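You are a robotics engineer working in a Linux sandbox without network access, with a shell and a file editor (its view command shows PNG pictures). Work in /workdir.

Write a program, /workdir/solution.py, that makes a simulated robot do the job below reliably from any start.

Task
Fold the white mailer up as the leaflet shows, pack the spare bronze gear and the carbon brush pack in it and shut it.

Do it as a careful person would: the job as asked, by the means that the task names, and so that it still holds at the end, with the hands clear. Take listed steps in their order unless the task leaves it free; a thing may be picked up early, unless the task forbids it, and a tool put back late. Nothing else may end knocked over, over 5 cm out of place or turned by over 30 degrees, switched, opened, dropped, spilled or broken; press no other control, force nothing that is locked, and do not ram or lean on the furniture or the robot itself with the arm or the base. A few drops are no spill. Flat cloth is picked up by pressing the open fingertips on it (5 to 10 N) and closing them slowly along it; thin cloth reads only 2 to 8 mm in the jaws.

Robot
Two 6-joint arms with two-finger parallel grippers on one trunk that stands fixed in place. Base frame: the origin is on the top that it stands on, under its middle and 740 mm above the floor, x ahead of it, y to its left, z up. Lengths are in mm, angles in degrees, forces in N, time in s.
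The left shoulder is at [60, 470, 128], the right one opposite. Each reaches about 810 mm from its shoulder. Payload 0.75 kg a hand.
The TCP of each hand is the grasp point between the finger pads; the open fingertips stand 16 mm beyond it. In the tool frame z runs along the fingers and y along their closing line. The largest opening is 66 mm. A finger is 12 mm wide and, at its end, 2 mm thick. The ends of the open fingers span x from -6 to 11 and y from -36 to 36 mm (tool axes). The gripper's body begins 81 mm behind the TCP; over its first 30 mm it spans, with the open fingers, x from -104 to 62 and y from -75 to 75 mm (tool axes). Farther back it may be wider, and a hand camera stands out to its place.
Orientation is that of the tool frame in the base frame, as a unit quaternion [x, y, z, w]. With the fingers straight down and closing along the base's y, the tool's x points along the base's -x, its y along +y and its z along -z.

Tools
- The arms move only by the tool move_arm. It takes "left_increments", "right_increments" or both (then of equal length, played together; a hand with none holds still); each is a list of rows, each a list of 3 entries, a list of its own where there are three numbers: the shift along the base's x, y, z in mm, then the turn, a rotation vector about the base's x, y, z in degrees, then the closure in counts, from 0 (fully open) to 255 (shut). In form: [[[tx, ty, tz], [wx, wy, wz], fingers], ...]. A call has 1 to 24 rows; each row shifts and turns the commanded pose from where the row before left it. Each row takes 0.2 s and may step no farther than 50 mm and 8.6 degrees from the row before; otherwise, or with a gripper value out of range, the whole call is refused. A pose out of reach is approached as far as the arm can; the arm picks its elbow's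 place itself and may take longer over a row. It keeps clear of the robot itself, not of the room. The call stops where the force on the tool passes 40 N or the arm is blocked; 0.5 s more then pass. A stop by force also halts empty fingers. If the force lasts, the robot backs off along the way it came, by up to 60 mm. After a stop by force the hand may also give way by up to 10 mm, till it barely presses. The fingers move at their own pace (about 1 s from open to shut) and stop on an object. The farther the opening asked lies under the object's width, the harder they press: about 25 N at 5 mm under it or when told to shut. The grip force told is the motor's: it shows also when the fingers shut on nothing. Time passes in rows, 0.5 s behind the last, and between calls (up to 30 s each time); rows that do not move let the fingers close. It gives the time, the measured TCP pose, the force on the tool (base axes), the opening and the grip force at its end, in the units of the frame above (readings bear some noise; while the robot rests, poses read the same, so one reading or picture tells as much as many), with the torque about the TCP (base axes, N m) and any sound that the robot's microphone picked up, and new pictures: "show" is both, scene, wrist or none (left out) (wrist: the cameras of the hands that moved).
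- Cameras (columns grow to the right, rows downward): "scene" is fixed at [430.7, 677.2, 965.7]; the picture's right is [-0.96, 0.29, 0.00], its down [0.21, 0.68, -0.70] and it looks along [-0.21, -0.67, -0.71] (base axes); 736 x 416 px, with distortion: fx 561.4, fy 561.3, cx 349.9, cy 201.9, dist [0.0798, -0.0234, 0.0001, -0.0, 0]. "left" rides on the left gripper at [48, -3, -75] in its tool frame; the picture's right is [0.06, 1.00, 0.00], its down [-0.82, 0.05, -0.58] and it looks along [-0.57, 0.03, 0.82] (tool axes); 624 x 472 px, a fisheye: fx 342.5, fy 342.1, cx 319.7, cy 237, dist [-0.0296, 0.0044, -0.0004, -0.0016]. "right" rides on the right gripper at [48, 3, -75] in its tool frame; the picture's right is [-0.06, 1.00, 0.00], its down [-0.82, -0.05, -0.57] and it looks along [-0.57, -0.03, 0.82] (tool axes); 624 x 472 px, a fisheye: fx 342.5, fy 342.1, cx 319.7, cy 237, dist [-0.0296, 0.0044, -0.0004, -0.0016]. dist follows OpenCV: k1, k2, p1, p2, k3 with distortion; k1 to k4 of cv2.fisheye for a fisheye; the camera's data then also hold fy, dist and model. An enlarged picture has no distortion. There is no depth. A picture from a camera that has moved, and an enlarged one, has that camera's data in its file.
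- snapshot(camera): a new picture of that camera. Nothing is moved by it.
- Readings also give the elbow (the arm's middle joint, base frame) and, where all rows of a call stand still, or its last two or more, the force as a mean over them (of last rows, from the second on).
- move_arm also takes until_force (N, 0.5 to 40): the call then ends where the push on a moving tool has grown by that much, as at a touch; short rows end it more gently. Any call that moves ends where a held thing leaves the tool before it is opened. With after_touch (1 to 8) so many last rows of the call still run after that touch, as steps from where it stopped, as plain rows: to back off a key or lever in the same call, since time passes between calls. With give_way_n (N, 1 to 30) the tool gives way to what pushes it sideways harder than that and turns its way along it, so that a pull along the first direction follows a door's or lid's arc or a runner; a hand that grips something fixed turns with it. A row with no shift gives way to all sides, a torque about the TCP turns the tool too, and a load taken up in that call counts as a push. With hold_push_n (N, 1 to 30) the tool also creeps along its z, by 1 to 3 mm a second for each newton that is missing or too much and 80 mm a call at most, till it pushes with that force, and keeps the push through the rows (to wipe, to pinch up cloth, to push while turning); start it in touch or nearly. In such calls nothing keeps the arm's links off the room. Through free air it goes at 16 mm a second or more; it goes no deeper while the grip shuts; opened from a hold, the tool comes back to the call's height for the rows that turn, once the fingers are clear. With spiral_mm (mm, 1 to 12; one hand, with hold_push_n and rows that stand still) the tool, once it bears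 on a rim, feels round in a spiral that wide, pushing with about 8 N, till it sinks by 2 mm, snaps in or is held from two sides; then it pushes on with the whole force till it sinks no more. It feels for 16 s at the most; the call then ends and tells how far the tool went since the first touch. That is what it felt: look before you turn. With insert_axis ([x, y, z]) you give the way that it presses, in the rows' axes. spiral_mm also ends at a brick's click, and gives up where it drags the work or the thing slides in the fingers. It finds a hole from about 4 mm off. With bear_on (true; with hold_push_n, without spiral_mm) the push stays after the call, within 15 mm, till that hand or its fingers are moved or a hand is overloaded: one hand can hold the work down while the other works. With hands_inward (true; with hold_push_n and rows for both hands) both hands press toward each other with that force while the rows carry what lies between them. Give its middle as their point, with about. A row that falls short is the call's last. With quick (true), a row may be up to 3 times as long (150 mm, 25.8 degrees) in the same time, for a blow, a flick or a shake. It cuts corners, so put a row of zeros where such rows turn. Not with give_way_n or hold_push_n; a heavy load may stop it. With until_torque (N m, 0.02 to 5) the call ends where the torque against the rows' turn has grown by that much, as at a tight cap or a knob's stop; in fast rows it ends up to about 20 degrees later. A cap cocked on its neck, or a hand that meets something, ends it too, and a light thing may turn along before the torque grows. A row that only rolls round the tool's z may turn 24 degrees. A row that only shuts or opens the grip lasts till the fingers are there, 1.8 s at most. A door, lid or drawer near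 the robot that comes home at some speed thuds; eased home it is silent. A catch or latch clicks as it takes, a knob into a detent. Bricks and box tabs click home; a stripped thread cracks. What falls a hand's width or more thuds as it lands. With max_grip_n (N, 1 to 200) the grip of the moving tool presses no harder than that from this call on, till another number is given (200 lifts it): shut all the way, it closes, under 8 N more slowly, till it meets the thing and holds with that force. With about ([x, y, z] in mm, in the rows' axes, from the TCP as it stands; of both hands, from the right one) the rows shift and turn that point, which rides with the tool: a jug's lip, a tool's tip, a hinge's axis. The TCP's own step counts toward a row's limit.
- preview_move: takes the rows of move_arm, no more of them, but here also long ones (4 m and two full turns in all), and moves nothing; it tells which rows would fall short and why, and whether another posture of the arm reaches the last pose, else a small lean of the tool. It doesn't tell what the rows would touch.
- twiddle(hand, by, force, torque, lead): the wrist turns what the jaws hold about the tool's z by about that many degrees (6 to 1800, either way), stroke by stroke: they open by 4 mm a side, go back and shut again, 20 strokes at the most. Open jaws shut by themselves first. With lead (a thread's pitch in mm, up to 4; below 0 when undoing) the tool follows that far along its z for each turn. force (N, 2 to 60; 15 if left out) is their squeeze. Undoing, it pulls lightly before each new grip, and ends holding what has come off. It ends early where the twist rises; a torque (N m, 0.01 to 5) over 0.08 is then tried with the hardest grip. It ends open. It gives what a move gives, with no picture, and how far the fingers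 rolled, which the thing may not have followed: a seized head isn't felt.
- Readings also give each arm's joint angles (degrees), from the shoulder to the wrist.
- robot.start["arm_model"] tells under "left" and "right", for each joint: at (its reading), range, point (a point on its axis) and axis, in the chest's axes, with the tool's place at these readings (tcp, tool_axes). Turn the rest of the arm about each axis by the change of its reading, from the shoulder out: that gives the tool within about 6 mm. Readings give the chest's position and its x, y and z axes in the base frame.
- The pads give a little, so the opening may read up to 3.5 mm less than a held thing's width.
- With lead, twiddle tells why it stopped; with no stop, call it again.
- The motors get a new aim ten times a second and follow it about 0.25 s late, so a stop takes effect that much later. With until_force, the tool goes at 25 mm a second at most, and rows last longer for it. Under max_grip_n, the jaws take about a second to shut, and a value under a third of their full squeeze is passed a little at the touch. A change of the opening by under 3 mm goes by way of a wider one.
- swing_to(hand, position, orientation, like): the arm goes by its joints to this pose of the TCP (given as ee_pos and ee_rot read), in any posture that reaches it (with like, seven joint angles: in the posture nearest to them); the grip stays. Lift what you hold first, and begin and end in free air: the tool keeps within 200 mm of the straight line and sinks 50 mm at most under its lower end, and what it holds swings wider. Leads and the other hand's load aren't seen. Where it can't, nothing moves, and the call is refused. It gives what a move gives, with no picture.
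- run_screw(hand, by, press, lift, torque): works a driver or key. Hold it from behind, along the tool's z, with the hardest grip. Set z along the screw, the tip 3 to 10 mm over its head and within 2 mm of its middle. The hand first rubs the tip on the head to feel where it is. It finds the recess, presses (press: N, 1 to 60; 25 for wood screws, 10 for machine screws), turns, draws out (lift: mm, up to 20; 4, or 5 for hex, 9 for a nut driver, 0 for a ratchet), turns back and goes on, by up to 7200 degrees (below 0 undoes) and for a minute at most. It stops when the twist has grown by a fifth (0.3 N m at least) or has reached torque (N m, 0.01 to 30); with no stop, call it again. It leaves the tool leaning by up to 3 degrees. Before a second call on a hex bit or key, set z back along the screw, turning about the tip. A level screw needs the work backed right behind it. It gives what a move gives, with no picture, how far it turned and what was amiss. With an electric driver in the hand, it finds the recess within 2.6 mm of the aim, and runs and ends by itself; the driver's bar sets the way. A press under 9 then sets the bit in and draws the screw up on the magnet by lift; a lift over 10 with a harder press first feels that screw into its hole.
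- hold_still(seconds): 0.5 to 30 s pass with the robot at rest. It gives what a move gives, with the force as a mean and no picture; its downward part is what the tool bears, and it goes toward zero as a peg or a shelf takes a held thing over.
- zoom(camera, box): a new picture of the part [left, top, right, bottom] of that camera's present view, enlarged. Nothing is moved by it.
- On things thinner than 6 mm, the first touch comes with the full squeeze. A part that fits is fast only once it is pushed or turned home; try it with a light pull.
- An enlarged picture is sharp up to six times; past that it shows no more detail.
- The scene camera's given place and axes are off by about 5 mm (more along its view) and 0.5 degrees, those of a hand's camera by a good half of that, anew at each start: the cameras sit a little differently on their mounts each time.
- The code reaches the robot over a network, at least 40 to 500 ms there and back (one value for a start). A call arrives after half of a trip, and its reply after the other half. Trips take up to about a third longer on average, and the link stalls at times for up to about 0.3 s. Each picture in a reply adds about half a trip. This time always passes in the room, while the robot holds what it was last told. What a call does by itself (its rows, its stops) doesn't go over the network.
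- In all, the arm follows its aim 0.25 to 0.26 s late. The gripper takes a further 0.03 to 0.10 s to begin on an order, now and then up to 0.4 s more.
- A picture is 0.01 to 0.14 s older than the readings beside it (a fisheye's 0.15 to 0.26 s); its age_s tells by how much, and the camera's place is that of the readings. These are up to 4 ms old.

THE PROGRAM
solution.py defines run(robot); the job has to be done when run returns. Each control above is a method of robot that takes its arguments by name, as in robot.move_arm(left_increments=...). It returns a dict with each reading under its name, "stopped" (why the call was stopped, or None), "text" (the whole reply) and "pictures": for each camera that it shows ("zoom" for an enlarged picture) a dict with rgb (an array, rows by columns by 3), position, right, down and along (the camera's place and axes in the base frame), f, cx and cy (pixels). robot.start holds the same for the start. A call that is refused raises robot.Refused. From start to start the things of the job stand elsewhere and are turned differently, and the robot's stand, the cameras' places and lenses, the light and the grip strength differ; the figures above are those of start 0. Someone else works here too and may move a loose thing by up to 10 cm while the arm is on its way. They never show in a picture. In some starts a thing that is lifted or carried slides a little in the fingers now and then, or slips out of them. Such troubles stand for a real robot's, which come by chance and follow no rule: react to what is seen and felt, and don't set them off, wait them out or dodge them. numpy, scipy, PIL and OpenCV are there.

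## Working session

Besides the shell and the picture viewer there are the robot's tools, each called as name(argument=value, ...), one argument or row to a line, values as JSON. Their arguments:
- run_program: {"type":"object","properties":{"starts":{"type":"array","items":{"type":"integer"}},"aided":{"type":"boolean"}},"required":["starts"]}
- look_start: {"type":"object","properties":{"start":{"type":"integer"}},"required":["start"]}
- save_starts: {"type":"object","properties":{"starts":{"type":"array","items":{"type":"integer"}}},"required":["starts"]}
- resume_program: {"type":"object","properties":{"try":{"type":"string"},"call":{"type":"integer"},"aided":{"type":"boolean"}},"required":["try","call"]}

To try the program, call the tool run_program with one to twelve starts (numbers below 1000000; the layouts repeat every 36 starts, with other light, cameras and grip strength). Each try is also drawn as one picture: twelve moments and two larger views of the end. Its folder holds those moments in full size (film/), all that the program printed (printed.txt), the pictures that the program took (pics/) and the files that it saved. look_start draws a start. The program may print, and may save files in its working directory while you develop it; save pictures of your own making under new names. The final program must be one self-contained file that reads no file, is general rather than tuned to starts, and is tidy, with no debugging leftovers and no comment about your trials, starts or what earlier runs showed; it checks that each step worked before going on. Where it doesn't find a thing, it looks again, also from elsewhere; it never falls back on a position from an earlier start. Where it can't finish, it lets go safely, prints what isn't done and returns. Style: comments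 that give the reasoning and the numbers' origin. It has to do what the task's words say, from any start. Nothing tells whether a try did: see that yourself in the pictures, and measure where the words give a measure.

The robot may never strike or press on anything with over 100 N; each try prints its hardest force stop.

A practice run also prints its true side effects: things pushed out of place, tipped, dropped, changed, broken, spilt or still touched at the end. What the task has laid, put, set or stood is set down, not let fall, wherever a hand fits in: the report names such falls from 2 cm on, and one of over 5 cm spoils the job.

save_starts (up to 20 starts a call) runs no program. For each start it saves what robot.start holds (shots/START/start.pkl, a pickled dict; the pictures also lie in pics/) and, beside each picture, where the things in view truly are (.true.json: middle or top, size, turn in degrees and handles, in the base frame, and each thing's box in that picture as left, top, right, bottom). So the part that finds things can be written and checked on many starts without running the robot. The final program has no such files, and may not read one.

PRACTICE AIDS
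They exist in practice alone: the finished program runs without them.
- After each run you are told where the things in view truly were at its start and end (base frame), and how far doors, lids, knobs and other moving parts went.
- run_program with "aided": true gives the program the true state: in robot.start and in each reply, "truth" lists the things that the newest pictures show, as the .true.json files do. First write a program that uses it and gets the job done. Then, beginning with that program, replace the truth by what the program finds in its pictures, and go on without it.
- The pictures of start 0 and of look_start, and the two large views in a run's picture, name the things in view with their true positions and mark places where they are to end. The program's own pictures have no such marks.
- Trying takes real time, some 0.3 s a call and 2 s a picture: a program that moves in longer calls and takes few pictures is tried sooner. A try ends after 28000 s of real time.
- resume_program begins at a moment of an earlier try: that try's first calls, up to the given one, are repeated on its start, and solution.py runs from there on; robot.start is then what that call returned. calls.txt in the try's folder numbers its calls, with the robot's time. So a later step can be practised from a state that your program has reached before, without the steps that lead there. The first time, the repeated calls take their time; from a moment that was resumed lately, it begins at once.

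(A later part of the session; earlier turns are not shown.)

```bash
cd /workdir; cp -r src bak/src_083; for s in 181 200 196 206 215 194; do echo "--- $s"; grep -E "^== checkpoint|NOTE|BAD|stopped|heard|click" runs/083_start$s/log.txt | sed -n '/left_ears/,$p' | cut -c1-190 | head -28; done | head -150
```

```text
--- 181
== checkpoint left_ears call 170 326s M(223,7) y90 back=70 front=75 be-=85 fe-=89 be+=83 fe+=88
== checkpoint gr call 190 376s M(223,7) y90 back=91 front=87 be-=90 fe-=90 i-=3 o-=90 t-=14 be+=89 fe+=78
== checkpoint hr call 197 383s M(223,8) y90 back=91 front=87 be-=87 fe-=89 i-=-35 o-=54 t-=113 be+=89 fe+=78
== checkpoint or call 204 396s M(223,7) y90 back=91 front=87 be-=90 fe-=90 i-=30 o-=90 t-=100 be+=88 fe+=78
   ! stopped in row 3 (right hand): the held thing left the tool; the commanded pose is now the measured one
== checkpoint pr call 206 399s M(223,7) y90 back=90 front=87 be-=90 fe-=90 i-=57 o-=90 t-=99 be+=86 fe+=77
   ! heard: click
== checkpoint right_side_wall call 217 416s M(224,7) y90 back=89 front=87 be-=89 fe-=89 i-=98 o-=90 t-=81 be+=84 fe+=79
== checkpoint gl call 237 458s M(225,6) y90 back=89 front=87 be-=89 fe-=89 i-=84 o-=90 t-=96 be+=90 fe+=90 i+=3 o+=90 t+=14
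== checkpoint hl call 244 465s M(225,6) y90 back=89 front=87 be-=89 fe-=89 i-=84 o-=90 t-=96 be+=86 fe+=88 i+=-39 o+=52 t+=119
== checkpoint ol call 251 479s M(224,6) y90 back=89 front=86 be-=89 fe-=89 i-=84 o-=90 t-=96 be+=90 fe+=90 i+=31 o+=90 t+=99
   ! stopped in row 3 (left hand): the held thing left the tool; the commanded pose is now the measured one
== checkpoint pl call 253 481s M(224,6) y90 back=89 front=86 be-=89 fe-=89 i-=84 o-=90 t-=95 be+=90 fe+=90 i+=55 o+=90 t+=99
   ! heard: click
== checkpoint left_side_wall call 264 497s M(226,5) y90 back=89 front=86 be-=89 fe-=89 i-=84 o-=90 t-=95 be+=89 fe+=89 i+=98 o+=90 t+=81
   ! stopped in row 10 (right hand): the held thing left the tool; the commanded pose is now the measured one
NOTE the gear stopped in row 10 (right hand): the held thing left the tool; the commanded pose is now the measured one
== checkpoint gear call 288 538s M(226,5) y90 back=88 front=86 be-=89 fe-=89 i-=84 o-=90 t-=95 be+=89 fe+=89 i+=98 o+=90 t+=81
== checkpoint gear call 315 577s M(226,8) y91 back=88 front=86 be-=89 fe-=89 i-=84 o-=90 t-=95 be+=89 fe+=89 i+=98 o+=90 t+=81
== checkpoint brush_pack call 338 610s M(227,7) y90 back=88 front=86 be-=89 fe-=89 i-=84 o-=90 t-=95 be+=89 fe+=89 i+=98 o+=90 t+=81
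== checkpoint f call 348 640s M(224,7) y89 back=87 front=86 be-=89 fe-=89 i-=84 w-=-9 o-=90 t-=95 be+=89 fe+=89 i+=98 o+=90 t+=81 flap=65
== checkpoint v call 352 650s M(228,10) y91 back=87 front=86 be-=89 fe-=89 i-=84 w-=172 o-=90 t-=95 be+=89 fe+=89 i+=98 o+=90 t+=81 flap=65
#362 match right 65/140 BAD (228.0,3.9) y88.6 sd[1.2 1.1] front=51~1 back=89~0 flap=68~7 fe+=90~0 be+=89~0 o+=89~0 t+=86~0 i+=93~0 w+=97~3 fe-=90~0 be-=89~0 o-=89~0 t-=86~0 i-=93~0 w-=48~7 |
== checkpoint wings call 363 669s M(230,8) y90 back=87 front=86 be-=89 fe-=89 i-=84 w-=103 o-=90 t-=95 lid=3 be+=89 fe+=89 i+=98 w+=94 o+=90 t+=81 flap=65
== checkpoint f call 368 692s M(224,-1) y86 back=87 front=86 be-=89 fe-=89 i-=84 w-=103 o-=90 t-=95 be+=89 fe+=89 i+=98 w+=172 o+=90 t+=81 flap=65
   ! stopped in row 10 (right hand): the force on the tool passed its limit at 43 N (the readings are from after the stop); the commanded pose is now the measured one
NOTE the wings stopped in row 10 (right hand): the force on the tool passed its limit at 43 N (the readings are from after the stop); the commanded pose is now the measured one
#380 match right 75/144 BAD (226.2,5.0) y89.9 sd[1.2 1.1] front=51~1 back=89~0 lid=5~1 fe+=90~0 be+=89~0 o+=89~0 t+=86~0 i+=93~0 w+=103~3 fe-=90~0 be-=89~0 o-=89~0 t-=86~0 i-=93~0 w-=62~6 | 
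--- 200
== checkpoint left_ears call 198 354s M(209,6) y92 back=70 front=75 be-=84 fe-=88 be+=83 fe+=88 flap=-5
== checkpoint gr call 218 402s M(209,6) y91 back=92 front=85 be-=90 fe-=90 i-=7 w-=-6 o-=90 t-=10 be+=89 fe+=81 flap=-5
== checkpoint hr call 224 407s M(210,6) y91 back=92 front=85 be-=88 fe-=88 i-=-28 w-=-6 o-=50 t-=110 be+=89 fe+=81 flap=-5
== checkpoint or call 231 420s M(210,6) y91 back=91 front=85 be-=89 fe-=90 i-=36 w-=-6 o-=89 t-=96 be+=90 fe+=82 flap=-5
   ! stopped in row 3 (right hand): the held thing left the tool; the commanded pose is now the measured one
== checkpoint pr call 233 422s M(209,6) y91 back=91 front=85 be-=89 fe-=89 i-=60 w-=-6 o-=89 t-=96 be+=90 fe+=82 flap=-5
   ! heard: click
== checkpoint right_side_wall call 244 438s M(210,6) y91 back=91 front=84 be-=89 fe-=89 i-=98 w-=-6 o-=90 t-=81 be+=83 fe+=80 flap=-5
== checkpoint gl call 264 480s M(210,5) y91 back=91 front=85 be-=89 fe-=89 i-=84 w-=-6 o-=90 t-=95 be+=89 fe+=89 i+=4 o+=90 t+=13 flap=-5
== checkpoint hl call 271 487s M(210,5) y91 back=91 front=85 be-=89 fe-=89 i-=84 w-=-6 o-=90 t-=96 be+=86 fe+=88 i+=-31 o+=50 t+=113 flap=-5
== checkpoint ol call 278 499s M(210,5) y91 back=90 front=85 be-=89 fe-=89 i-=84 w-=-6 o-=90 t-=96 be+=90 fe+=90 i+=31 o+=90 t+=98 flap=-5
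== checkpoint pl call 279 501s M(210,5) y91 back=90 front=86 be-=89 fe-=89 i-=84 w-=-6 o-=90 t-=96 be+=90 fe+=90 i+=58 o+=90 t+=98 flap=-5
   ! heard: click
#288 match right 70/134 BAD (216.5,1.3) y88.7 sd[1.1 1.2] front=84~0 back=88~0 fe+=93~1 be+=86~1 o+=89~1 t+=91~4 i+=100~4 fe-=90~0 be-=89~0 o-=89~0 t-=86~0 i-=93~0 | 
== checkpoint left_side_wall call 289 516s M(210,4) y91 back=90 front=85 be-=89 fe-=89 i-=84 w-=-6 o-=90 t-=95 be+=89 fe+=89 i+=98 o+=90 t+=81 flap=-5
== checkpoint gear call 312 554s M(211,6) y91 back=90 front=85 be-=89 fe-=89 i-=84 w-=-6 o-=90 t-=95 be+=89 fe+=89 i+=98 o+=90 t+=81 flap=-5
== checkpoint brush_pack call 335 587s M(212,4) y90 back=90 front=85 be-=89 fe-=89 i-=84 w-=-6 o-=90 t-=95 be+=89 fe+=89 i+=98 o+=90 t+=81 flap=-5
== checkpoint f call 345 617s M(209,4) y88 back=88 front=85 be-=89 fe-=89 i-=84 w-=-9 o-=90 t-=95 be+=89 fe+=89 i+=98 o+=90 t+=81 flap=64
== checkpoint v call 349 628s M(211,6) y90 back=88 front=85 be-=89 fe-=89 i-=84 w-=172 o-=90 t-=95 be+=89 fe+=89 i+=98 o+=90 t+=81 flap=64
== checkpoint wings call 360 646s M(210,5) y90 back=88 front=85 be-=89 fe-=89 i-=85 w-=103 o-=90 t-=95 be+=89 fe+=89 i+=98 w+=94 o+=90 t+=81 flap=64
NOTE the wings the tuck flap is not between the fingers
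== checkpoint wings call 378 691s M(202,-7) y89 back=88 front=85 be-=89 fe-=89 i-=85 w-=103 o-=90 t-=95 be+=89 fe+=89 i+=98 w+=104 o+=90 t+=81 flap=64
--- 196
== checkpoint left_ears call 198 414s M(220,8) y89 back=69 front=77 be-=89 fe-=89 be+=84 fe+=89
== checkpoint gr call 218 470s M(220,8) y89 back=92 front=83 be-=90 fe-=90 w-=-9 o-=90 t-=15 be+=91 fe+=89
== checkpoint hr call 225 479s M(220,9) y89 back=93 front=83 be-=89 fe-=89 i-=-42 w-=-9 o-=48 t-=126 be+=92 fe+=89
== checkpoint or call 232 495s M(220,9) y89 back=92 front=84 be-=89 fe-=89 i-=63 w-=-9 o-=86 t-=75 be+=92 fe+=90
== checkpoint pr call 233 497s M(220,9) y89 back=91 front=84 be-=89 fe-=90 i-=67 w-=-9 o-=89 t-=93 be+=92 fe+=90
== checkpoint right_side_wall call 244 515s M(219,10) y89 back=90 front=80 be-=90 fe-=89 i-=108 w-=-9 o-=90 t-=70 be+=84 fe+=89
== checkpoint gl call 264 562s M(220,9) y89 back=90 front=80 be-=89 fe-=89 i-=105 w-=-9 o-=90 t-=72 be+=90 fe+=90 o+=90 t+=15
== checkpoint hl call 271 571s M(219,8) y89 back=90 front=80 be-=89 fe-=89 i-=105 w-=-9 o-=90 t-=72 be+=85 fe+=89 i+=-25 o+=53 t+=103
== checkpoint ol call 278 586s M(219,8) y89 back=81 front=81 be-=89 fe-=89 i-=104 w-=-9 o-=90 t-=72 be+=89 fe+=92 i+=47 o+=89 t+=84
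   ! stopped in row 3 (left hand): the held thing left the tool; the commanded pose is now the measured one
== checkpoint pl call 280 589s M(219,7) y89 back=81 front=81 be-=89 fe-=89 i-=104 w-=-9 o-=90 t-=72 be+=89 fe+=89 i+=71 o+=88 t+=84
== checkpoint left_side_wall call 291 608s M(219,8) y89 back=81 front=81 be-=89 fe-=89 i-=105 w-=-9 o-=90 t-=71 be+=89 fe+=89 i+=101 o+=90 t+=78
== checkpoint gear call 314 652s M(222,10) y91 back=82 front=81 be-=89 fe-=89 i-=105 w-=-9 o-=90 t-=71 be+=89 fe+=89 i+=101 o+=90 t+=78
== checkpoint brush_pack call 337 692s M(222,8) y91 back=82 front=81 be-=89 fe-=89 i-=105 w-=-9 o-=90 t-=71 be+=89 fe+=89 i+=101 o+=90 t+=78
== checkpoint f call 347 726s M(214,7) y89 back=81 front=81 be-=89 fe-=89 i-=105 w-=-9 o-=90 t-=71 lid=8 be+=89 fe+=89 i+=101 o+=90 t+=78 flap=60
== checkpoint v call 351 738s M(217,11) y91 back=81 front=81 be-=89 fe-=89 i-=104 w-=172 o-=90 t-=71 lid=8 be+=89 fe+=89 i+=101 o+=90 t+=78 flap=60
== checkpoint wings call 362 758s M(218,10) y91 back=82 front=81 be-=89 fe-=89 i-=104 w-=103 o-=89 t-=72 lid=7 be+=89 fe+=89 i+=101 w+=96 o+=90 t+=78 flap=60
   ! heard: click
== checkpoint p call 364 775s M(218,10) y91 back=82 front=81 be-=89 fe-=89 i-=104 w-=103 o-=89 t-=72 be+=90 fe+=91 i+=99 w+=96 o+=90 t+=80 flap=60
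== checkpoint q call 366 782s M(310,1) y106 back=91 front=81 be-=89 fe-=89 i-=65 w-=103 o-=89 t-=72 lid=10 be+=89 fe+=90 i+=98 w+=96 o+=90 t+=82 flap=59
   ! stopped in row 12 (right hand): the force on the tool passed its limit at 40 N (the readings are from after the stop); the commanded pose is now the measured one
NOTE the lid stopped in row 12 (right hand): the force on the tool passed its limit at 40 N (the readings are from after the stop); the commanded pose is now the measured one
#377 match left 21/110 BAD (220.0,-12.0) y93.2 sd[8. 8.] front=81~0 back=82~0 flap=68~7 fe+=90~0 be+=90~0 o+=89~0 t+=86~0 i+=93~0 w+=96~3 fe-=90~0 be-=90~0 o-=90~0 t-=86~0 i-=93~0 w-=101~4 |
#377 match right 61/103 BAD (241.1,-8.7) y102.1 sd[8. 8.] front=81~0 back=82~0 flap=68~7 fe+=90~0 be+=90~0 o+=89~0 t+=86~0 i+=93~0 w+=96~3 fe-=90~0 be-=90~0 o-=90~0 t-=86~0 i-=93~0 w-=101~4 
== checkpoint lid call 378 804s M(333,6) y103 back=91 front=81 be-=89 fe-=89 i-=66 w-=104 o-=53 t-=52 lid=8 be+=89 fe+=89 i+=98 w+=96 o+=90 t+=82 flap=60
== checkpoint p call 380 825s M(333,6) y103 back=91 front=84 be-=89 fe-=89 i-=66 w-=104 o-=53 t-=52 lid=8 be+=90 fe+=90 i+=98 w+=96 o+=90 t+=82 flap=60
   ! heard: thud, thud, thud, thud
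== checkpoint q call 382 832s M(428,-164) y-64 back=91 front=84 be-=89 fe-=89 i-=66 w-=104 o-=53 t-=52 lid=8 be+=90 fe+=90 i+=98 w+=96 o+=90 t+=82 flap=60
--- 206
== checkpoint left_ears call 197 360s M(221,4) y90 back=70 front=77 be-=86 fe-=88 be+=83 fe+=89
== checkpoint gr call 217 409s M(237,18) y100 back=93 front=81 be-=88 fe-=88 i-=23 o-=48 t-=22 be+=106 fe+=123 o+=7
== checkpoint hr call 223 415s M(220,15) y90 back=93 front=73 be-=88 fe-=88 i-=-17 w-=-4 o-=41 t-=105 be+=101 fe+=112
== checkpoint or call 230 428s M(223,17) y92 back=92 front=72 be-=89 fe-=100 i-=85 w-=-4 o-=78 t-=31 be+=102 fe+=113
== checkpoint pr call 231 430s M(223,17) y92 back=92 front=72 be-=89 fe-=106 i-=116 w-=-4 o-=85 be+=102 fe+=113
   ! stopped in row 3 (right hand): the force on the tool passed its limit at 40 N (the readings are from after the stop); the commanded pose is now the measured one
NOTE the right side wall stopped in row 3 (right hand): the force on the tool passed its limit at 40 N (the readings are from after the stop); the commanded pose is now the measured one
== checkpoint right_side_wall call 244 453s M(236,27) y89 back=77 front=69 be-=86 fe-=85 i-=76 w-=-4 o-=50 t-=20 be+=82 fe+=89
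== checkpoint gl call 264 496s M(234,25) y88 back=80 front=68 be-=104 fe-=98 i-=96 w-=-4 o-=44 t-=26 be+=90 fe+=90 i+=5 o+=90 t+=12
== checkpoint hl call 271 502s M(234,25) y88 back=81 front=68 be-=107 fe-=101 i-=96 w-=-4 o-=44 t-=27 be+=83 fe+=89 i+=-36 o+=51 t+=118
== checkpoint ol call 278 516s M(233,24) y88 back=82 front=68 be-=113 fe-=105 i-=96 w-=-4 o-=44 t-=28 be+=89 fe+=89 i+=52 o+=88 t+=82
   ! stopped in row 3 (left hand): the held thing left the tool; the commanded pose is now the measured one
== checkpoint pl call 280 518s M(234,24) y88 back=82 front=67 be-=108 fe-=103 i-=96 w-=-4 o-=44 t-=28 be+=89 fe+=89 i+=78 o+=88 t+=79
   ! stopped in row 2 (left hand): the held thing left the tool; the commanded pose is now the measured one
#291 match right 59/127 BAD (233.6,18.0) y84.0 sd[1.1 1.1] front=65~1 back=83~0 fe+=93~0 be+=88~1 o+=78~1 t+=91~5 i+=98~5 fe-=89~0 be-=89~0 o-=90~0 t-=86~0 i-=93~0 | 
== checkpoint left_side_wall call 292 536s M(238,18) y85 back=82 front=67 be-=86 fe-=88 i-=60 w-=-4 o-=38 t-=7 be+=89 fe+=90 i+=105 o+=90 t+=74
== checkpoint gear call 315 574s M(238,19) y85 back=82 front=67 be-=86 fe-=88 i-=75 w-=-4 o-=49 t-=20 be+=89 fe+=90 i+=104 o+=90 t+=74
== checkpoint brush_pack call 338 606s M(238,19) y85 back=82 front=67 be-=86 fe-=88 i-=75 w-=-4 o-=47 t-=19 be+=89 fe+=90 i+=104 o+=90 t+=75
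== checkpoint f call 348 636s M(228,19) y84 back=81 front=67 be-=86 fe-=88 i-=75 w-=-8 o-=47 t-=19 lid=8 be+=89 fe+=90 i+=104 o+=90 t+=76 flap=62
NOTE the wings a wing is not between the fingers
== checkpoint wings call 362 663s M(248,28) y88 back=81 front=66 be-=86 fe-=88 i-=75 w-=4 o-=46 t-=19 lid=4 be+=89 fe+=90 i+=103 o+=90 t+=76 flap=62
NOTE the wings the tuck flap is not between the fingers
== checkpoint wings call 380 711s M(244,28) y88 back=81 front=65 be-=86 fe-=88 i-=75 w-=4 o-=46 t-=19 lid=4 be+=89 fe+=90 i+=103 o+=90 t+=76 flap=62
--- 215
== checkpoint left_ears call 163 320s M(219,7) y91 back=68 front=77 be-=85 fe-=88 be+=85 fe+=89
== checkpoint gr call 183 371s M(234,19) y101 back=93 front=82 be-=88 fe-=88 i-=17 o-=47 t-=28 be+=107 fe+=122 o+=6
== checkpoint hr call 190 378s M(216,17) y90 back=93 front=73 be-=88 fe-=88 i-=-20 w-=-3 o-=42 t-=110 be+=102 fe+=112
== checkpoint or call 197 391s M(219,20) y92 back=92 front=72 be-=89 fe-=103 i-=90 w-=-4 o-=78 t-=25 be+=105 fe+=114
== checkpoint pr call 198 392s M(219,20) y92 back=92 front=73 be-=89 fe-=111 i-=113 w-=-4 o-=84 be+=105 fe+=115
   ! stopped in row 3 (right hand): the force on the tool passed its limit at 42 N (the readings are from after the stop); the commanded pose is now the measured one
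NOTE the right side wall stopped in row 3 (right hand): the force on the tool passed its limit at 42 N (the readings are from after the stop); the commanded pose is now the measured one
== checkpoint right_side_wall call 211 416s M(227,37) y90 back=79 front=65 be-=85 fe-=84 i-=70 w-=-4 o-=49 t-=32 be+=84 fe+=89
== checkpoint or call 219 442s M(227,37) y91 back=85 front=87 be-=88 fe-=89 i-=91 w-=-4 o-=85 t-=48 be+=83 fe+=77
== checkpoint pr call 220 444s M(227,37) y91 back=85 front=87 be-=89 fe-=89 i-=101 w-=-4 o-=88 t-=59 be+=83 fe+=76
== checkpoint right_side_wall call 231 461s M(227,37) y91 back=80 front=77 be-=85 fe-=88 i-=70 w-=-4 o-=51 t-=32 be+=81 fe+=77
--- 194
== checkpoint left_ears call 175 352s M(223,9) y91 back=68 front=77 be-=85 fe-=89 be+=85 fe+=89
== checkpoint gr call 195 403s M(222,9) y90 back=93 front=84 be-=89 fe-=89 w-=-10 o-=89 t-=17 be+=93 fe+=88
== checkpoint hr call 202 411s M(222,9) y90 back=93 front=84 be-=88 fe-=89 i-=-46 w-=-9 o-=50 t-=128 be+=92 fe+=88
== checkpoint or call 209 425s M(222,10) y90 back=92 front=84 be-=89 fe-=89 i-=59 w-=-8 o-=86 t-=75 be+=92 fe+=88
   ! stopped in row 3 (right hand): the held thing left the tool; the commanded pose is now the measured one
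== checkpoint pr call 211 428s M(222,10) y91 back=91 front=84 be-=90 fe-=90 i-=63 w-=-8 o-=90 t-=94 be+=94 fe+=90
== checkpoint right_side_wall call 222 445s M(222,10) y91 back=90 front=80 be-=89 fe-=89 i-=107 w-=-8 o-=90 t-=70 be+=85 fe+=89
== checkpoint gl call 242 490s M(223,9) y90 back=90 front=80 be-=89 fe-=89 i-=104 w-=-8 o-=90 t-=72 be+=90 fe+=90 o+=90 t+=16
== checkpoint hl call 249 497s M(223,9) y90 back=90 front=80 be-=89 fe-=89 i-=104 w-=-8 o-=90 t-=72 be+=86 fe+=89 i+=-42 o+=53 t+=121
== checkpoint ol call 256 512s M(223,9) y91 back=81 front=80 be-=89 fe-=89 i-=104 w-=-8 o-=89 t-=72 be+=89 fe+=92 i+=49 o+=89 t+=84
   ! stopped in row 3 (left hand): the held thing left the tool; the commanded pose is now the measured one
== checkpoint pl call 258 514s M(223,9) y91 back=81 front=80 be-=89 fe-=89 i-=104 w-=-8 o-=90 t-=72 be+=89 fe+=89 i+=73 o+=89 t+=83
   ! heard: click
== checkpoint left_side_wall call 269 532s M(223,10) y91 back=81 front=81 be-=89 fe-=89 i-=105 w-=-8 o-=90 t-=71 be+=89 fe+=89 i+=99 o+=90 t+=80
== checkpoint gear call 292 577s M(225,12) y93 back=81 front=81 be-=89 fe-=89 i-=105 w-=-8 o-=90 t-=71 be+=89 fe+=89 i+=99 o+=90 t+=80
== checkpoint brush_pack call 315 614s M(225,10) y93 back=81 front=81 be-=89 fe-=89 i-=105 w-=-8 o-=90 t-=71 be+=89 fe+=89 i+=99 o+=90 t+=80
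== checkpoint f call 325 646s M(218,9) y91 back=81 front=81 be-=89 fe-=89 i-=104 w-=-9 o-=90 t-=71 lid=7 be+=89 fe+=89 i+=99 o+=90 t+=80 flap=63
== checkpoint v call 329 657s M(226,24) y96 back=81 front=81 be-=89 fe-=89 i-=103 w-=172 o-=89 t-=72 lid=6 be+=89 fe+=89 i+=99 o+=90 t+=80 flap=62
== checkpoint wings call 340 676s M(228,22) y94 back=81 front=81 be-=89 fe-=89 i-=103 w-=103 o-=89 t-=72 be+=89 fe+=89 i+=99 w+=97 o+=90 t+=80 flap=62
== checkpoint p call 342 693s M(228,22) y94 back=81 front=81 be-=89 fe-=89 i-=103 w-=103 o-=89 t-=72 be+=90 fe+=90 i+=99 w+=97 o+=90 t+=80 flap=62
== checkpoint q call 344 700s M(228,22) y94 back=91 front=82 be-=89 fe-=89 i-=103 w-=103 o-=89 t-=72 lid=43 be+=90 fe+=90 i+=91 w+=97 o+=90 t+=88 flap=112
   ! stopped in row 1 (right hand): the held thing left the tool; the commanded pose is now the measured one
== checkpoint s call 353 711s M(228,22) y94 back=91 front=83 be-=89 fe-=89 i-=103 w-=103 o-=89 t-=72 lid=92 be+=89 fe+=90 i+=89 w+=97 o+=90 t+=90 flap=88
== checkpoint lid call 361 725s M(228,22) y94 back=91 front=84 be-=89 fe-=89 i-=101 w-=103 o-=89 t-=73 lid=91 be+=89 fe+=90 i+=88 w+=97 o+=90 t+=91 flap=88
NOTE done
```

```bash
cd /workdir; f(){ awk -v a=$2 -v b=$3 '/^#/{n=substr($1,2)+0} n>=a&&n<=b' runs/083_start$1/log.txt | grep -v "doubt\|^==" | sed -E 's/ [0-9]+s\/[0-9]+//; s/ +/ /g' | cut -c1-${4:-170}; }; f 206 199 217; echo; f 196 232 238; echo; for s in 181 182 184 186 187 189 194 196 200 204 206 215; do echo -n "$s w-: "; grep '^#' runs/083_start$s/log.txt | grep -v match | grep -o '|.*' | grep -o ' w-=[-0-9]*' | head -12 | sed 's/ w-=//' | tr '\n' ' '; grep "checkpoint gr" runs/083_start$s/log.txt | grep -oE "(back|front|fe\+|be\+)=[0-9]*" | tr '\n' ' '; echo; done
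```

```text
#199 L[56.7 11.9 68.4] e[-0.5 0.3 -0.1] F[9 6 3] w42.0 | 
#200 L[60. 6.6 43.7] e[ 2.9 -2.8 -1.7] F[-1 1 27] w12.2 | fe+=86 front=84 be+=91 back=92
#201 R[-179.4 -24.1 21.1] e[-0.6 0.9 -1.5] F[1 0 5] | 
#203 match right 63/68 ok (220.1,4.3) y90.0 sd[1.1 0.9] front=86~1 back=93~1 fe+=94~1 be+=88~1 fe-=93~1 be-=90~1 | 
#204 R[-172.9 -25.4 17.5] e[ 0.9 -0.4 1. ] F[-7 5 3] | 
#205 R[-173.4 -23.8 9.4] e[0.4 1.2 2.4] F[-1 -1 16] | 
#206 R[-173. -24.4 8.9] e[-6.2 0.6 0.5] F[-17 8 14] | 
#207 R[-171.2 -25.4 14.9] e[-4.8 -0.4 -1.5] F[-3 0 -8] | be+=90 o-=3 t-=1
#208 R[-121.7 -22.4 61.2] e[-2.9 2.6 -5. ] F[-10 4 -1] | o-=13 t-=33 i-=28
#209 R[-178.8 -25.2 22.9] e[ 0.1 -0.2 0.3] F[ 0 -1 5] | o-=3 t-=12 i-=10
#211 match right 63/69 ok (220.3,4.2) y90.0 sd[1. 1.] front=86~0 back=93~1 fe+=94~1 be+=88~1 fe-=93~1 be-=90~1 o-=3~1 t-=12~5 i-=10~4 | 
#212 R[-184.2 -26.3 25.2] e[-0.5 -1.3 0.6] F[ 7 -7 -3] | 
#213 R[-159.3 -24.1 44.8] e[0.3 0.9 0. ] F[ 1 -1 -8] | o-=6 t-=14 i-=11
#214 R[-147. -21.6 28.5] e[-0.5 0.4 -2.1] F[-1 -2 5] w24.7 | o-=11 t-=20 i-=16
#215 R[-154.3 -23.1 24.8] e[-0.3 -1.1 -1.2] F[ 3 -1 1] w13.7 | t-=18 i-=15
#216 R[-153.6 -22.2 24.9] e[ 0.4 -0.2 -1.1] F[ 3 -1 0] w1.9 | o+=1 o-=9 t-=22 i-=22
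#217 R[-94.6 -56.8 86.4] e[-21.6 -34.8 8. ] F[-28 2 10] w4.8 | M(237,18,11) y100 t7 fe+=123 o+=7 front=81 be+=106 o-=48 be-=88

#232 R[-65.3 -23.1 34.3] e[ 1.1 -1.1 2.5] F[-9 6 2] w36.4 | i-=63 t-=75 o-=86
#233 R[-70.4 -21.1 17.9] e[0.7 0.9 0.8] F[-9 6 0] w28.6 | i-=67 t-=93 o-=89 back=91
#234 R[-74.4 -21. 18.3] e[3.1 1. 5.3] F[11 -3 -1] w13.6 | M(220,9,1) y89 t0 i-=102 t-=72
#235 R[-77. -22.7 16.8] e[ 1. -0.7 8.8] F[-8 5 18] w8.5 | M(220,9,2) y88 t0 i-=110 t-=70 o-=90 be+=91
#236 R[-77.1 -23.2 22.3] e[ 0.9 -1.2 8.3] F[ 1 -2 20] w8.5 | 
#237 R[-80.7 -23.1 81. ] e[-0.7 -1.1 1. ] F[ 0 0 -7] w45.2 | i-=109
#238 L[57.3 8.3 71.2] e[-0.5 -1.7 0.8] F[-1 -1 -7] w14.3 | be+=85

181 w-: 5 57 26 40 44 51 50 48 50 49 -41 -2 back=91 front=87 be+=89 fe+=78 
182 w-: 6 7 15 59 27 39 44 50 -42 -1 -21 -8 back=91 front=86 be+=92 fe+=89 
184 w-: 5 7 14 61 27 40 45 51 50 49 -41 0 back=90 front=88 be+=88 fe+=78 
186 w-: 5 60 28 41 46 51 50 48 51 49 48 -42 back=90 front=85 be+=91 fe+=87 
187 w-: 4 8 15 61 28 40 45 51 49 46 49 -41 back=92 front=83 be+=92 fe+=86 
189 w-: 5 54 24 39 44 51 47 49 -42 -2 -24 -9 back=90 front=90 be+=88 fe+=80 
194 w-: 3 8 14 60 27 39 43 50 48 46 48 49 back=93 front=84 be+=93 fe+=88 
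196 w-: 4 58 26 39 44 50 49 -42 -2 -9 -19 -9 back=92 front=83 be+=91 fe+=89 
200 w-: 5 58 26 41 44 50 48 49 48 -42 -1 -6 back=92 front=85 be+=89 fe+=81 
204 w-: 5 55 24 39 43 50 48 -42 -1 -23 -8 162 back=91 front=86 be+=89 fe+=83 
206 w-: 3 59 27 40 46 51 50 49 48 -41 -0 -4 back=93 front=81 be+=106 fe+=123 
215 w-: 6 59 26 40 46 51 50 47 48 -42 -1 -3 back=93 front=82 be+=107 fe+=122 
```

```bash
cd /workdir; for s in 181 182 187 189 204 194 196; do for h in r l; do n=$(grep "checkpoint p$h " runs/083_start$s/log.txt | head -1 | awk '{print $5}'); echo "-- $s $h $(grep "checkpoint p$h " runs/083_start$s/log.txt | head -1| grep -oE "(back|front)=[0-9]*" | tr '\n' ' ')"; awk -v a=$((n+1)) -v b=$((n+3)) '/^#/{n=substr($1,2)+0} n>=a&&n<=b || (n==a-1 && /click/)' runs/083_start$s/log.txt | grep -v "doubt\|^==" | sed -E 's/ [0-9]+s\/[0-9]+//; s/ +/ /g; s/M\([^)]*\) y[0-9]+ t[0-9]+//; s/stopped in row (.).*/stop \1/; s/^#[0-9]+ //' | grep -v "w45\|w44" | cut -c1-110; done; done
```

```text
-- 181 r back=90 front=87 
R[-74.4 -22.4 18.6] e[ 3.1 -0.4 5.6] F[15 -7 0] w18.7 |  o-=89 t-=84 i-=83 fe+=76
R[-78.5 -22.6 18.5] e[-0.5 -0.6 10.5] F[-5 2 19] w8.5 |  o-=90 t-=71 i-=109
 ! heard: click
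R[-78.2 -21.6 23.6] e[-0.2 0.4 9.6] F[-1 1 22] w8.7 | t-=81 i-=100
-- 181 l back=89 front=86 
L[ 72.6 -20.6 20.1] e[-4.9 1.4 7.1] F[-16 -7 -1] w20.4 | o+=89 t+=90 i+=73
L[ 73.1 -20.4 19.8] e[-4.9 1.6 11.8] F[ 4 3 19] w19.1 |  t+=87 i+=78
L[ 78.2 -21.2 20.7] e[0.2 0.8 6.7] F[-2 0 14] w8.7 |  o+=90 t+=74 i+=106
 ! heard: click
-- 182 r back=90 front=86 
R[-73. -20.9 18.8] e[4.5 1.1 5.8] F[16 -7 0] w18.9 |  o-=89 t-=83 i-=83
 ! heard: click
R[-77.3 -20.9 17.8] e[0.7 1.1 9.8] F[-10 6 19] w8.4 |  t-=81 i-=100
-- 182 l back=89 front=86 
 ! heard: click
-- 187 r back=91 front=84 
R[-73. -20.4 18.9] e[4.5 1.6 5.9] F[15 -8 0] w18.4 |  fe-=89 o-=89 t-=83 i-=84
R[-76.1 -21. 18.2] e[ 1.9 1. 10.2] F[-12 6 19] w8.4 |  o-=90 t-=68 i-=112 fe+=90 be+=94
R[-75.9 -22.1 22.1] e[ 2.1 -0.1 8.1] F[ 0 -1 18] w8.7 |  t-=78 i-=102
-- 187 l back=90 front=86 
L[ 73.1 -21. 17.4] e[-4.4 1. 4.4] F[-14 -7 0] w18.4 |  o+=89 t+=83 i+=84
 ! heard: click
L[ 77.2 -22.4 14.8] e[-0.8 -0.4 6.8] F[ 0 1 16] w9.1 |  o+=90 t+=81 i+=99
-- 189 r back=90 front=89 
R[-73.1 -20.6 18.4] e[4.4 1.4 5.4] F[14 -6 1] w19.5 |  o-=89 i-=79 t-=86
R[-77.5 -20.7 17.4] e[0.5 1.3 9.4] F[-2 2 23] w9.0 | fe+=81 o-=90 i-=105 t-=76
 ! heard: click
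R[-77.9 -22.8 21.9] e[ 0.1 -0.8 7.9] F[-2 0 19] w8.6 |  i-=97 t-=84
-- 189 l back=88 front=88 
L[ 72.4 -21.5 20.5] e[-5.1 0.5 7.5] F[-15 -7 0] w19.2 |  t+=88 i+=77
L[ 74.2 -21.5 19.9] e[-3.8 0.5 11.9] F[ 4 3 17] w16.0 |  t+=78 i+=91
L[ 77. -21.8 20.5] e[-1. 0.2 6.5] F[-6 -3 14] w8.3 |  t+=71 i+=109
 ! heard: click
-- 204 r back=91 front=86 
R[-73.6 -21.2 20.6] e[3.9 0.8 7.6] F[ 9 -3 0] w18.3 |  i-=84 t-=83
 ! heard: click
R[-77.4 -21.6 18.6] e[ 0.6 0.4 10.6] F[-3 1 18] w9.0 |  i-=99 t-=81
-- 204 l back=90 front=86 
L[ 72. -20.4 16.7] e[-5.5 1.6 3.7] F[-13 -5 -1] w18.0 |  i+=90 t+=79
 ! heard: click
L[ 75.6 -21. 15.6] e[-2.4 1. 7.6] F[ 2 3 19] w8.7 |  i+=99 front=86 t+=81 o+=90
-- 194 r back=91 front=84 
R[-72.7 -21.5 20.5] e[4.8 0.5 7.5] F[10 -3 0] w19.0 |  i-=82 t-=84 o-=89
R[-74. -21.3 20.2] e[ 4. 0.7 12.2] F[ 1 2 16] w15.1 | i-=94 t-=76
R[-76.9 -22.4 21.2] e[ 1.1 -0.4 7.2] F[ 1 0 12] w8.6 |  i-=111 t-=69 o-=90
-- 194 l back=81 front=80 
L[ 74.2 -21.4 22.1] e[-3.3 0.6 9.1] F[-11 -3 1] w13.9 |  i+=100 t+=73 o+=90 i-=105 t-=70
L[ 77.6 -22.8 12.3] e[-0.4 -0.8 4.3] F[2 2 5] w8.6 |  i+=101 t+=80 i-=104
L[ 78.1 -22.6 24.7] e[ 0.1 -0.6 10.7] F[-2 -2 18] w8.6 |  t-=72
 ! heard: click
-- 196 r back=91 front=84 
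R[-74.4 -21. 18.3] e[3.1 1. 5.3] F[11 -3 -1] w13.6 |  i-=102 t-=72
R[-77. -22.7 16.8] e[ 1. -0.7 8.8] F[-8 5 18] w8.5 |  i-=110 t-=70 o-=90 be+=91
R[-77.1 -23.2 22.3] e[ 0.9 -1.2 8.3] F[ 1 -2 20] w8.5 | 
-- 196 l back=81 front=81 
L[ 72.6 -22.4 21.9] e[-4.9 -0.4 8.9] F[-16 -6 0] w17.7 |  t+=82 i+=85
L[ 76.2 -22.8 19.7] e[-1.8 -0.8 11.7] F[ 6 3 16] w8.8 |  o+=90 t+=77 i+=103
L[ 77. -22.4 24.4] e[-1. -0.4 10.4] F[ 1 0 18] w8.5 |  t+=79 i+=102
```

```bash
cd /workdir; f(){ awk -v a=$2 -v b=$3 '/^#/{n=substr($1,2)+0} n>=a&&n<=b' runs/083_start$1/log.txt | grep -v "^==" | sed -E 's/ [0-9]+s\/[0-9]+//; s/ +/ /g' | cut -c1-${4:-170}; }; f 206 241 244 200| grep -v "^#24. [LR]"; grep -c click runs/083_start206/log.txt; echo; f 196 363 367 200; echo; f 200 357 360 220; cat src/40_tracker.py | sed -n '/^class Tracker/,/def camera_pose/p'; cat dev/full.py; grep -n "def checkpoint" -A16 dev/debug.py
```

```text
#243 match left 172/213 ok (233.3,28.6) y88.5 sd[1.1 1. ] front=70~1 back=78~0 fe+=93~1 be+=88~1 fe-=93~1 be-=90~1 o-=89~6 t-=86~6 i-=93~5 | 
#243 match right 72/112 ok (234.1,28.4) y88.6 sd[0.8 0.9] front=69~0 back=78~0 fe+=93~1 be+=88~1 fe-=93~1 be-=90~1 o-=87~2 t-=87~5 i-=93~4 | 
#244 see zoom | 
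0

#363 L[90.4 12.4 78.4] e[ 1.4 0.4 -2.1] F[0 1 5] w54.7 R[ 11.7 88.4 120.4] e[ 1.7 2.1 -0.3] F[2 0 5] | back=82 lid=0
 ! heard: click
#364 L[82. 14.3 61.5] e[ 3. 2.3 -5. ] F[ 3 1 22] w54.7 | fe+=91 t+=80 i+=99
#365 R[ 10.6 -13. 111.9] e[ 0.6 0.7 -1. ] F[-9 4 -1] w52.4 | M(310,1,1) y106 t0 i-=65 w-=102 back=91 lid=4 t+=82 i+=98
#366 R[ 12.4 -2.3 103.3] e[2.4 2.6 1.1] F[-11 9 0] w34.0 | lid=10
 ! stopped in row 12 (right hand): the force on the tool passed its limit at 40 N (the readings are from after the stop); the commanded pose is now the measured one
#367 R[ 21.3 -13.3 114.3] e[0. 0. 0.] F[10 -9 4] w35.4 | M(319,5,1) y100 t0 i-=79 w-=120 fe+=89 lid=21 flap=100
NOTE the lid stopped in row 12 (right hand): the force on the tool passed its limit at 40 N (the readings are from after the stop); the commanded pose is now the measured one

#359 match left 130/143 ok (217.7,2.2) y88.7 sd[1.1 1. ] front=85~0 back=89~0 flap=40~7 fe+=89~0 be+=90~0 o+=89~0 t+=86~0 i+=93~0 w+=94~3 fe-=90~0 be-=89~0 o-=89~0 t-=86~0 i-=93~0 w-=95~7 | 
#359 match right 96/116 ok (217.6,3.0) y88.7 sd[0.8 0.8] front=85~0 back=89~0 flap=40~7 fe+=89~0 be+=90~0 o+=89~0 t+=86~0 i+=93~0 w+=94~3 fe-=90~0 be-=89~0 o-=89~0 t-=86~0 i-=93~0 w-=98~6 | 
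#360 see zoom | 
class Tracker:
    def __init__(self, arms):
        self.arms = arms
        self.x = np.zeros(STATES)
        spread = np.zeros(STATES)
        for hand in HANDS:
            self.x[ARM_STATE[hand]], spread[ARM_STATE[hand]] = ARM_MEAN, ARM_SPREAD
        spread[SCENE_STATE] = np.r_[[6.0] * 3, np.radians([0.5] * 3)]
        self.P = np.diag(spread ** 2)
        self.loosen(CREASES, 1e-3)

    def loosen(self, index, spread):
        """Forget what is known of some states, down to this spread."""
        index = np.arange(STATES)[index]
        self.P[index, :] = self.P[:, index] = 0
        self.P[index, index] = np.square(spread)

    def put(self, x, y, yaw, mm, degrees):
        self.x[PLACE] = x, y, yaw
        self.loosen(PLACE, [mm, mm, np.radians(degrees)])

    def may_have_slid(self, mm, degrees):
        self.P[PLACE, PLACE] += np.diag(np.square([mm, mm, np.radians(degrees)]))

    def expect(self, spread, **angles):
        for name, angle in angles.items():
            i = CREASES.start + HINGES.index(name)
            self.x[i] = angle
            self.loosen([i], spread)

    def frame(self, x=None):
        x = self.x if x is None else x
        return turn(EZ, x[2]), np.array([x[0], x[1], 0.0])

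    def angles(self, x=None):
        return dict(zip(HINGES, (self.x if x is None else x)[CREASES]))

    def camera_pose(self, cam, source, x=None):
_run = run
def part(robot):
    if robot.start['clock'] < 1: return _run(robot)
    rig = restore(robot, '/workdir/runs/075_start87/ck_wings.pkl')
    shut_lid(rig); look_in(rig, LID); checkpoint(rig, 'endlid')
run = guarded(part)
53:def checkpoint(rig, name):
54-    if len(name) > 3: see(rig, 'zoom', w=130)
55-    r, rep = rig.robot, rig.reply; rig.robot = rig.reply = None
56-    st = dict(rig.__dict__); st['arms'] = {h: a.__dict__ for h, a in rig.arms.items()}; st['goal'] = {h: (g.tip, g.R, g.grip, g.force) for h, g in rig.goal.items()}; st['tracker'] = {k: v for k, v in rig.tracker.__dict__.items() if k != 'arms'}
57-    pickle.dump((st, DBG), open(f'ck_{name}.pkl', 'wb')); rig.robot, rig.reply = r, rep
58-    T = DBG['truth']; m = T.get('white mailer')
59-    state = ' '.join(f"{abbr(SHORT[n[13:]])}={t['now']:.0f}" for n, t in sorted(T.items()) if abs(t.get('now', 0)) > 2.5)
60-    log(f"== checkpoint {name} call {DBG['calls']} {DBG['clock']:.0f}s", f"M({m['centre'][0]:.0f},{m['centre'][1]:.0f}) y{m['yaw']:.0f}" if m else '', state)
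61-def restore(robot, path):
62-    st, d = pickle.load(open(path, 'rb')); DBG.update(d); DBG['told'] = {}; DBG['m'] = ''
63-    rig = Rig.__new__(Rig); rig.__dict__.update(st); rig.robot, rig.reply = robot, robot.start
64-    rig.goal = {h: Aim(*(g if len(g) > 2 else (*g, 0))) for h, g in st['goal'].items()}
65-    rig.arms = {}
66-    for h in HANDS:
67-        a = rig.arms[h] = Arm.__new__(Arm); a.__dict__.update(st['arms'][h])
68-    rig.tracker = Tracker.__new__(Tracker); rig.tracker.__dict__.update(st['tracker']); rig.tracker.arms = rig.arms
69-    return rig
```

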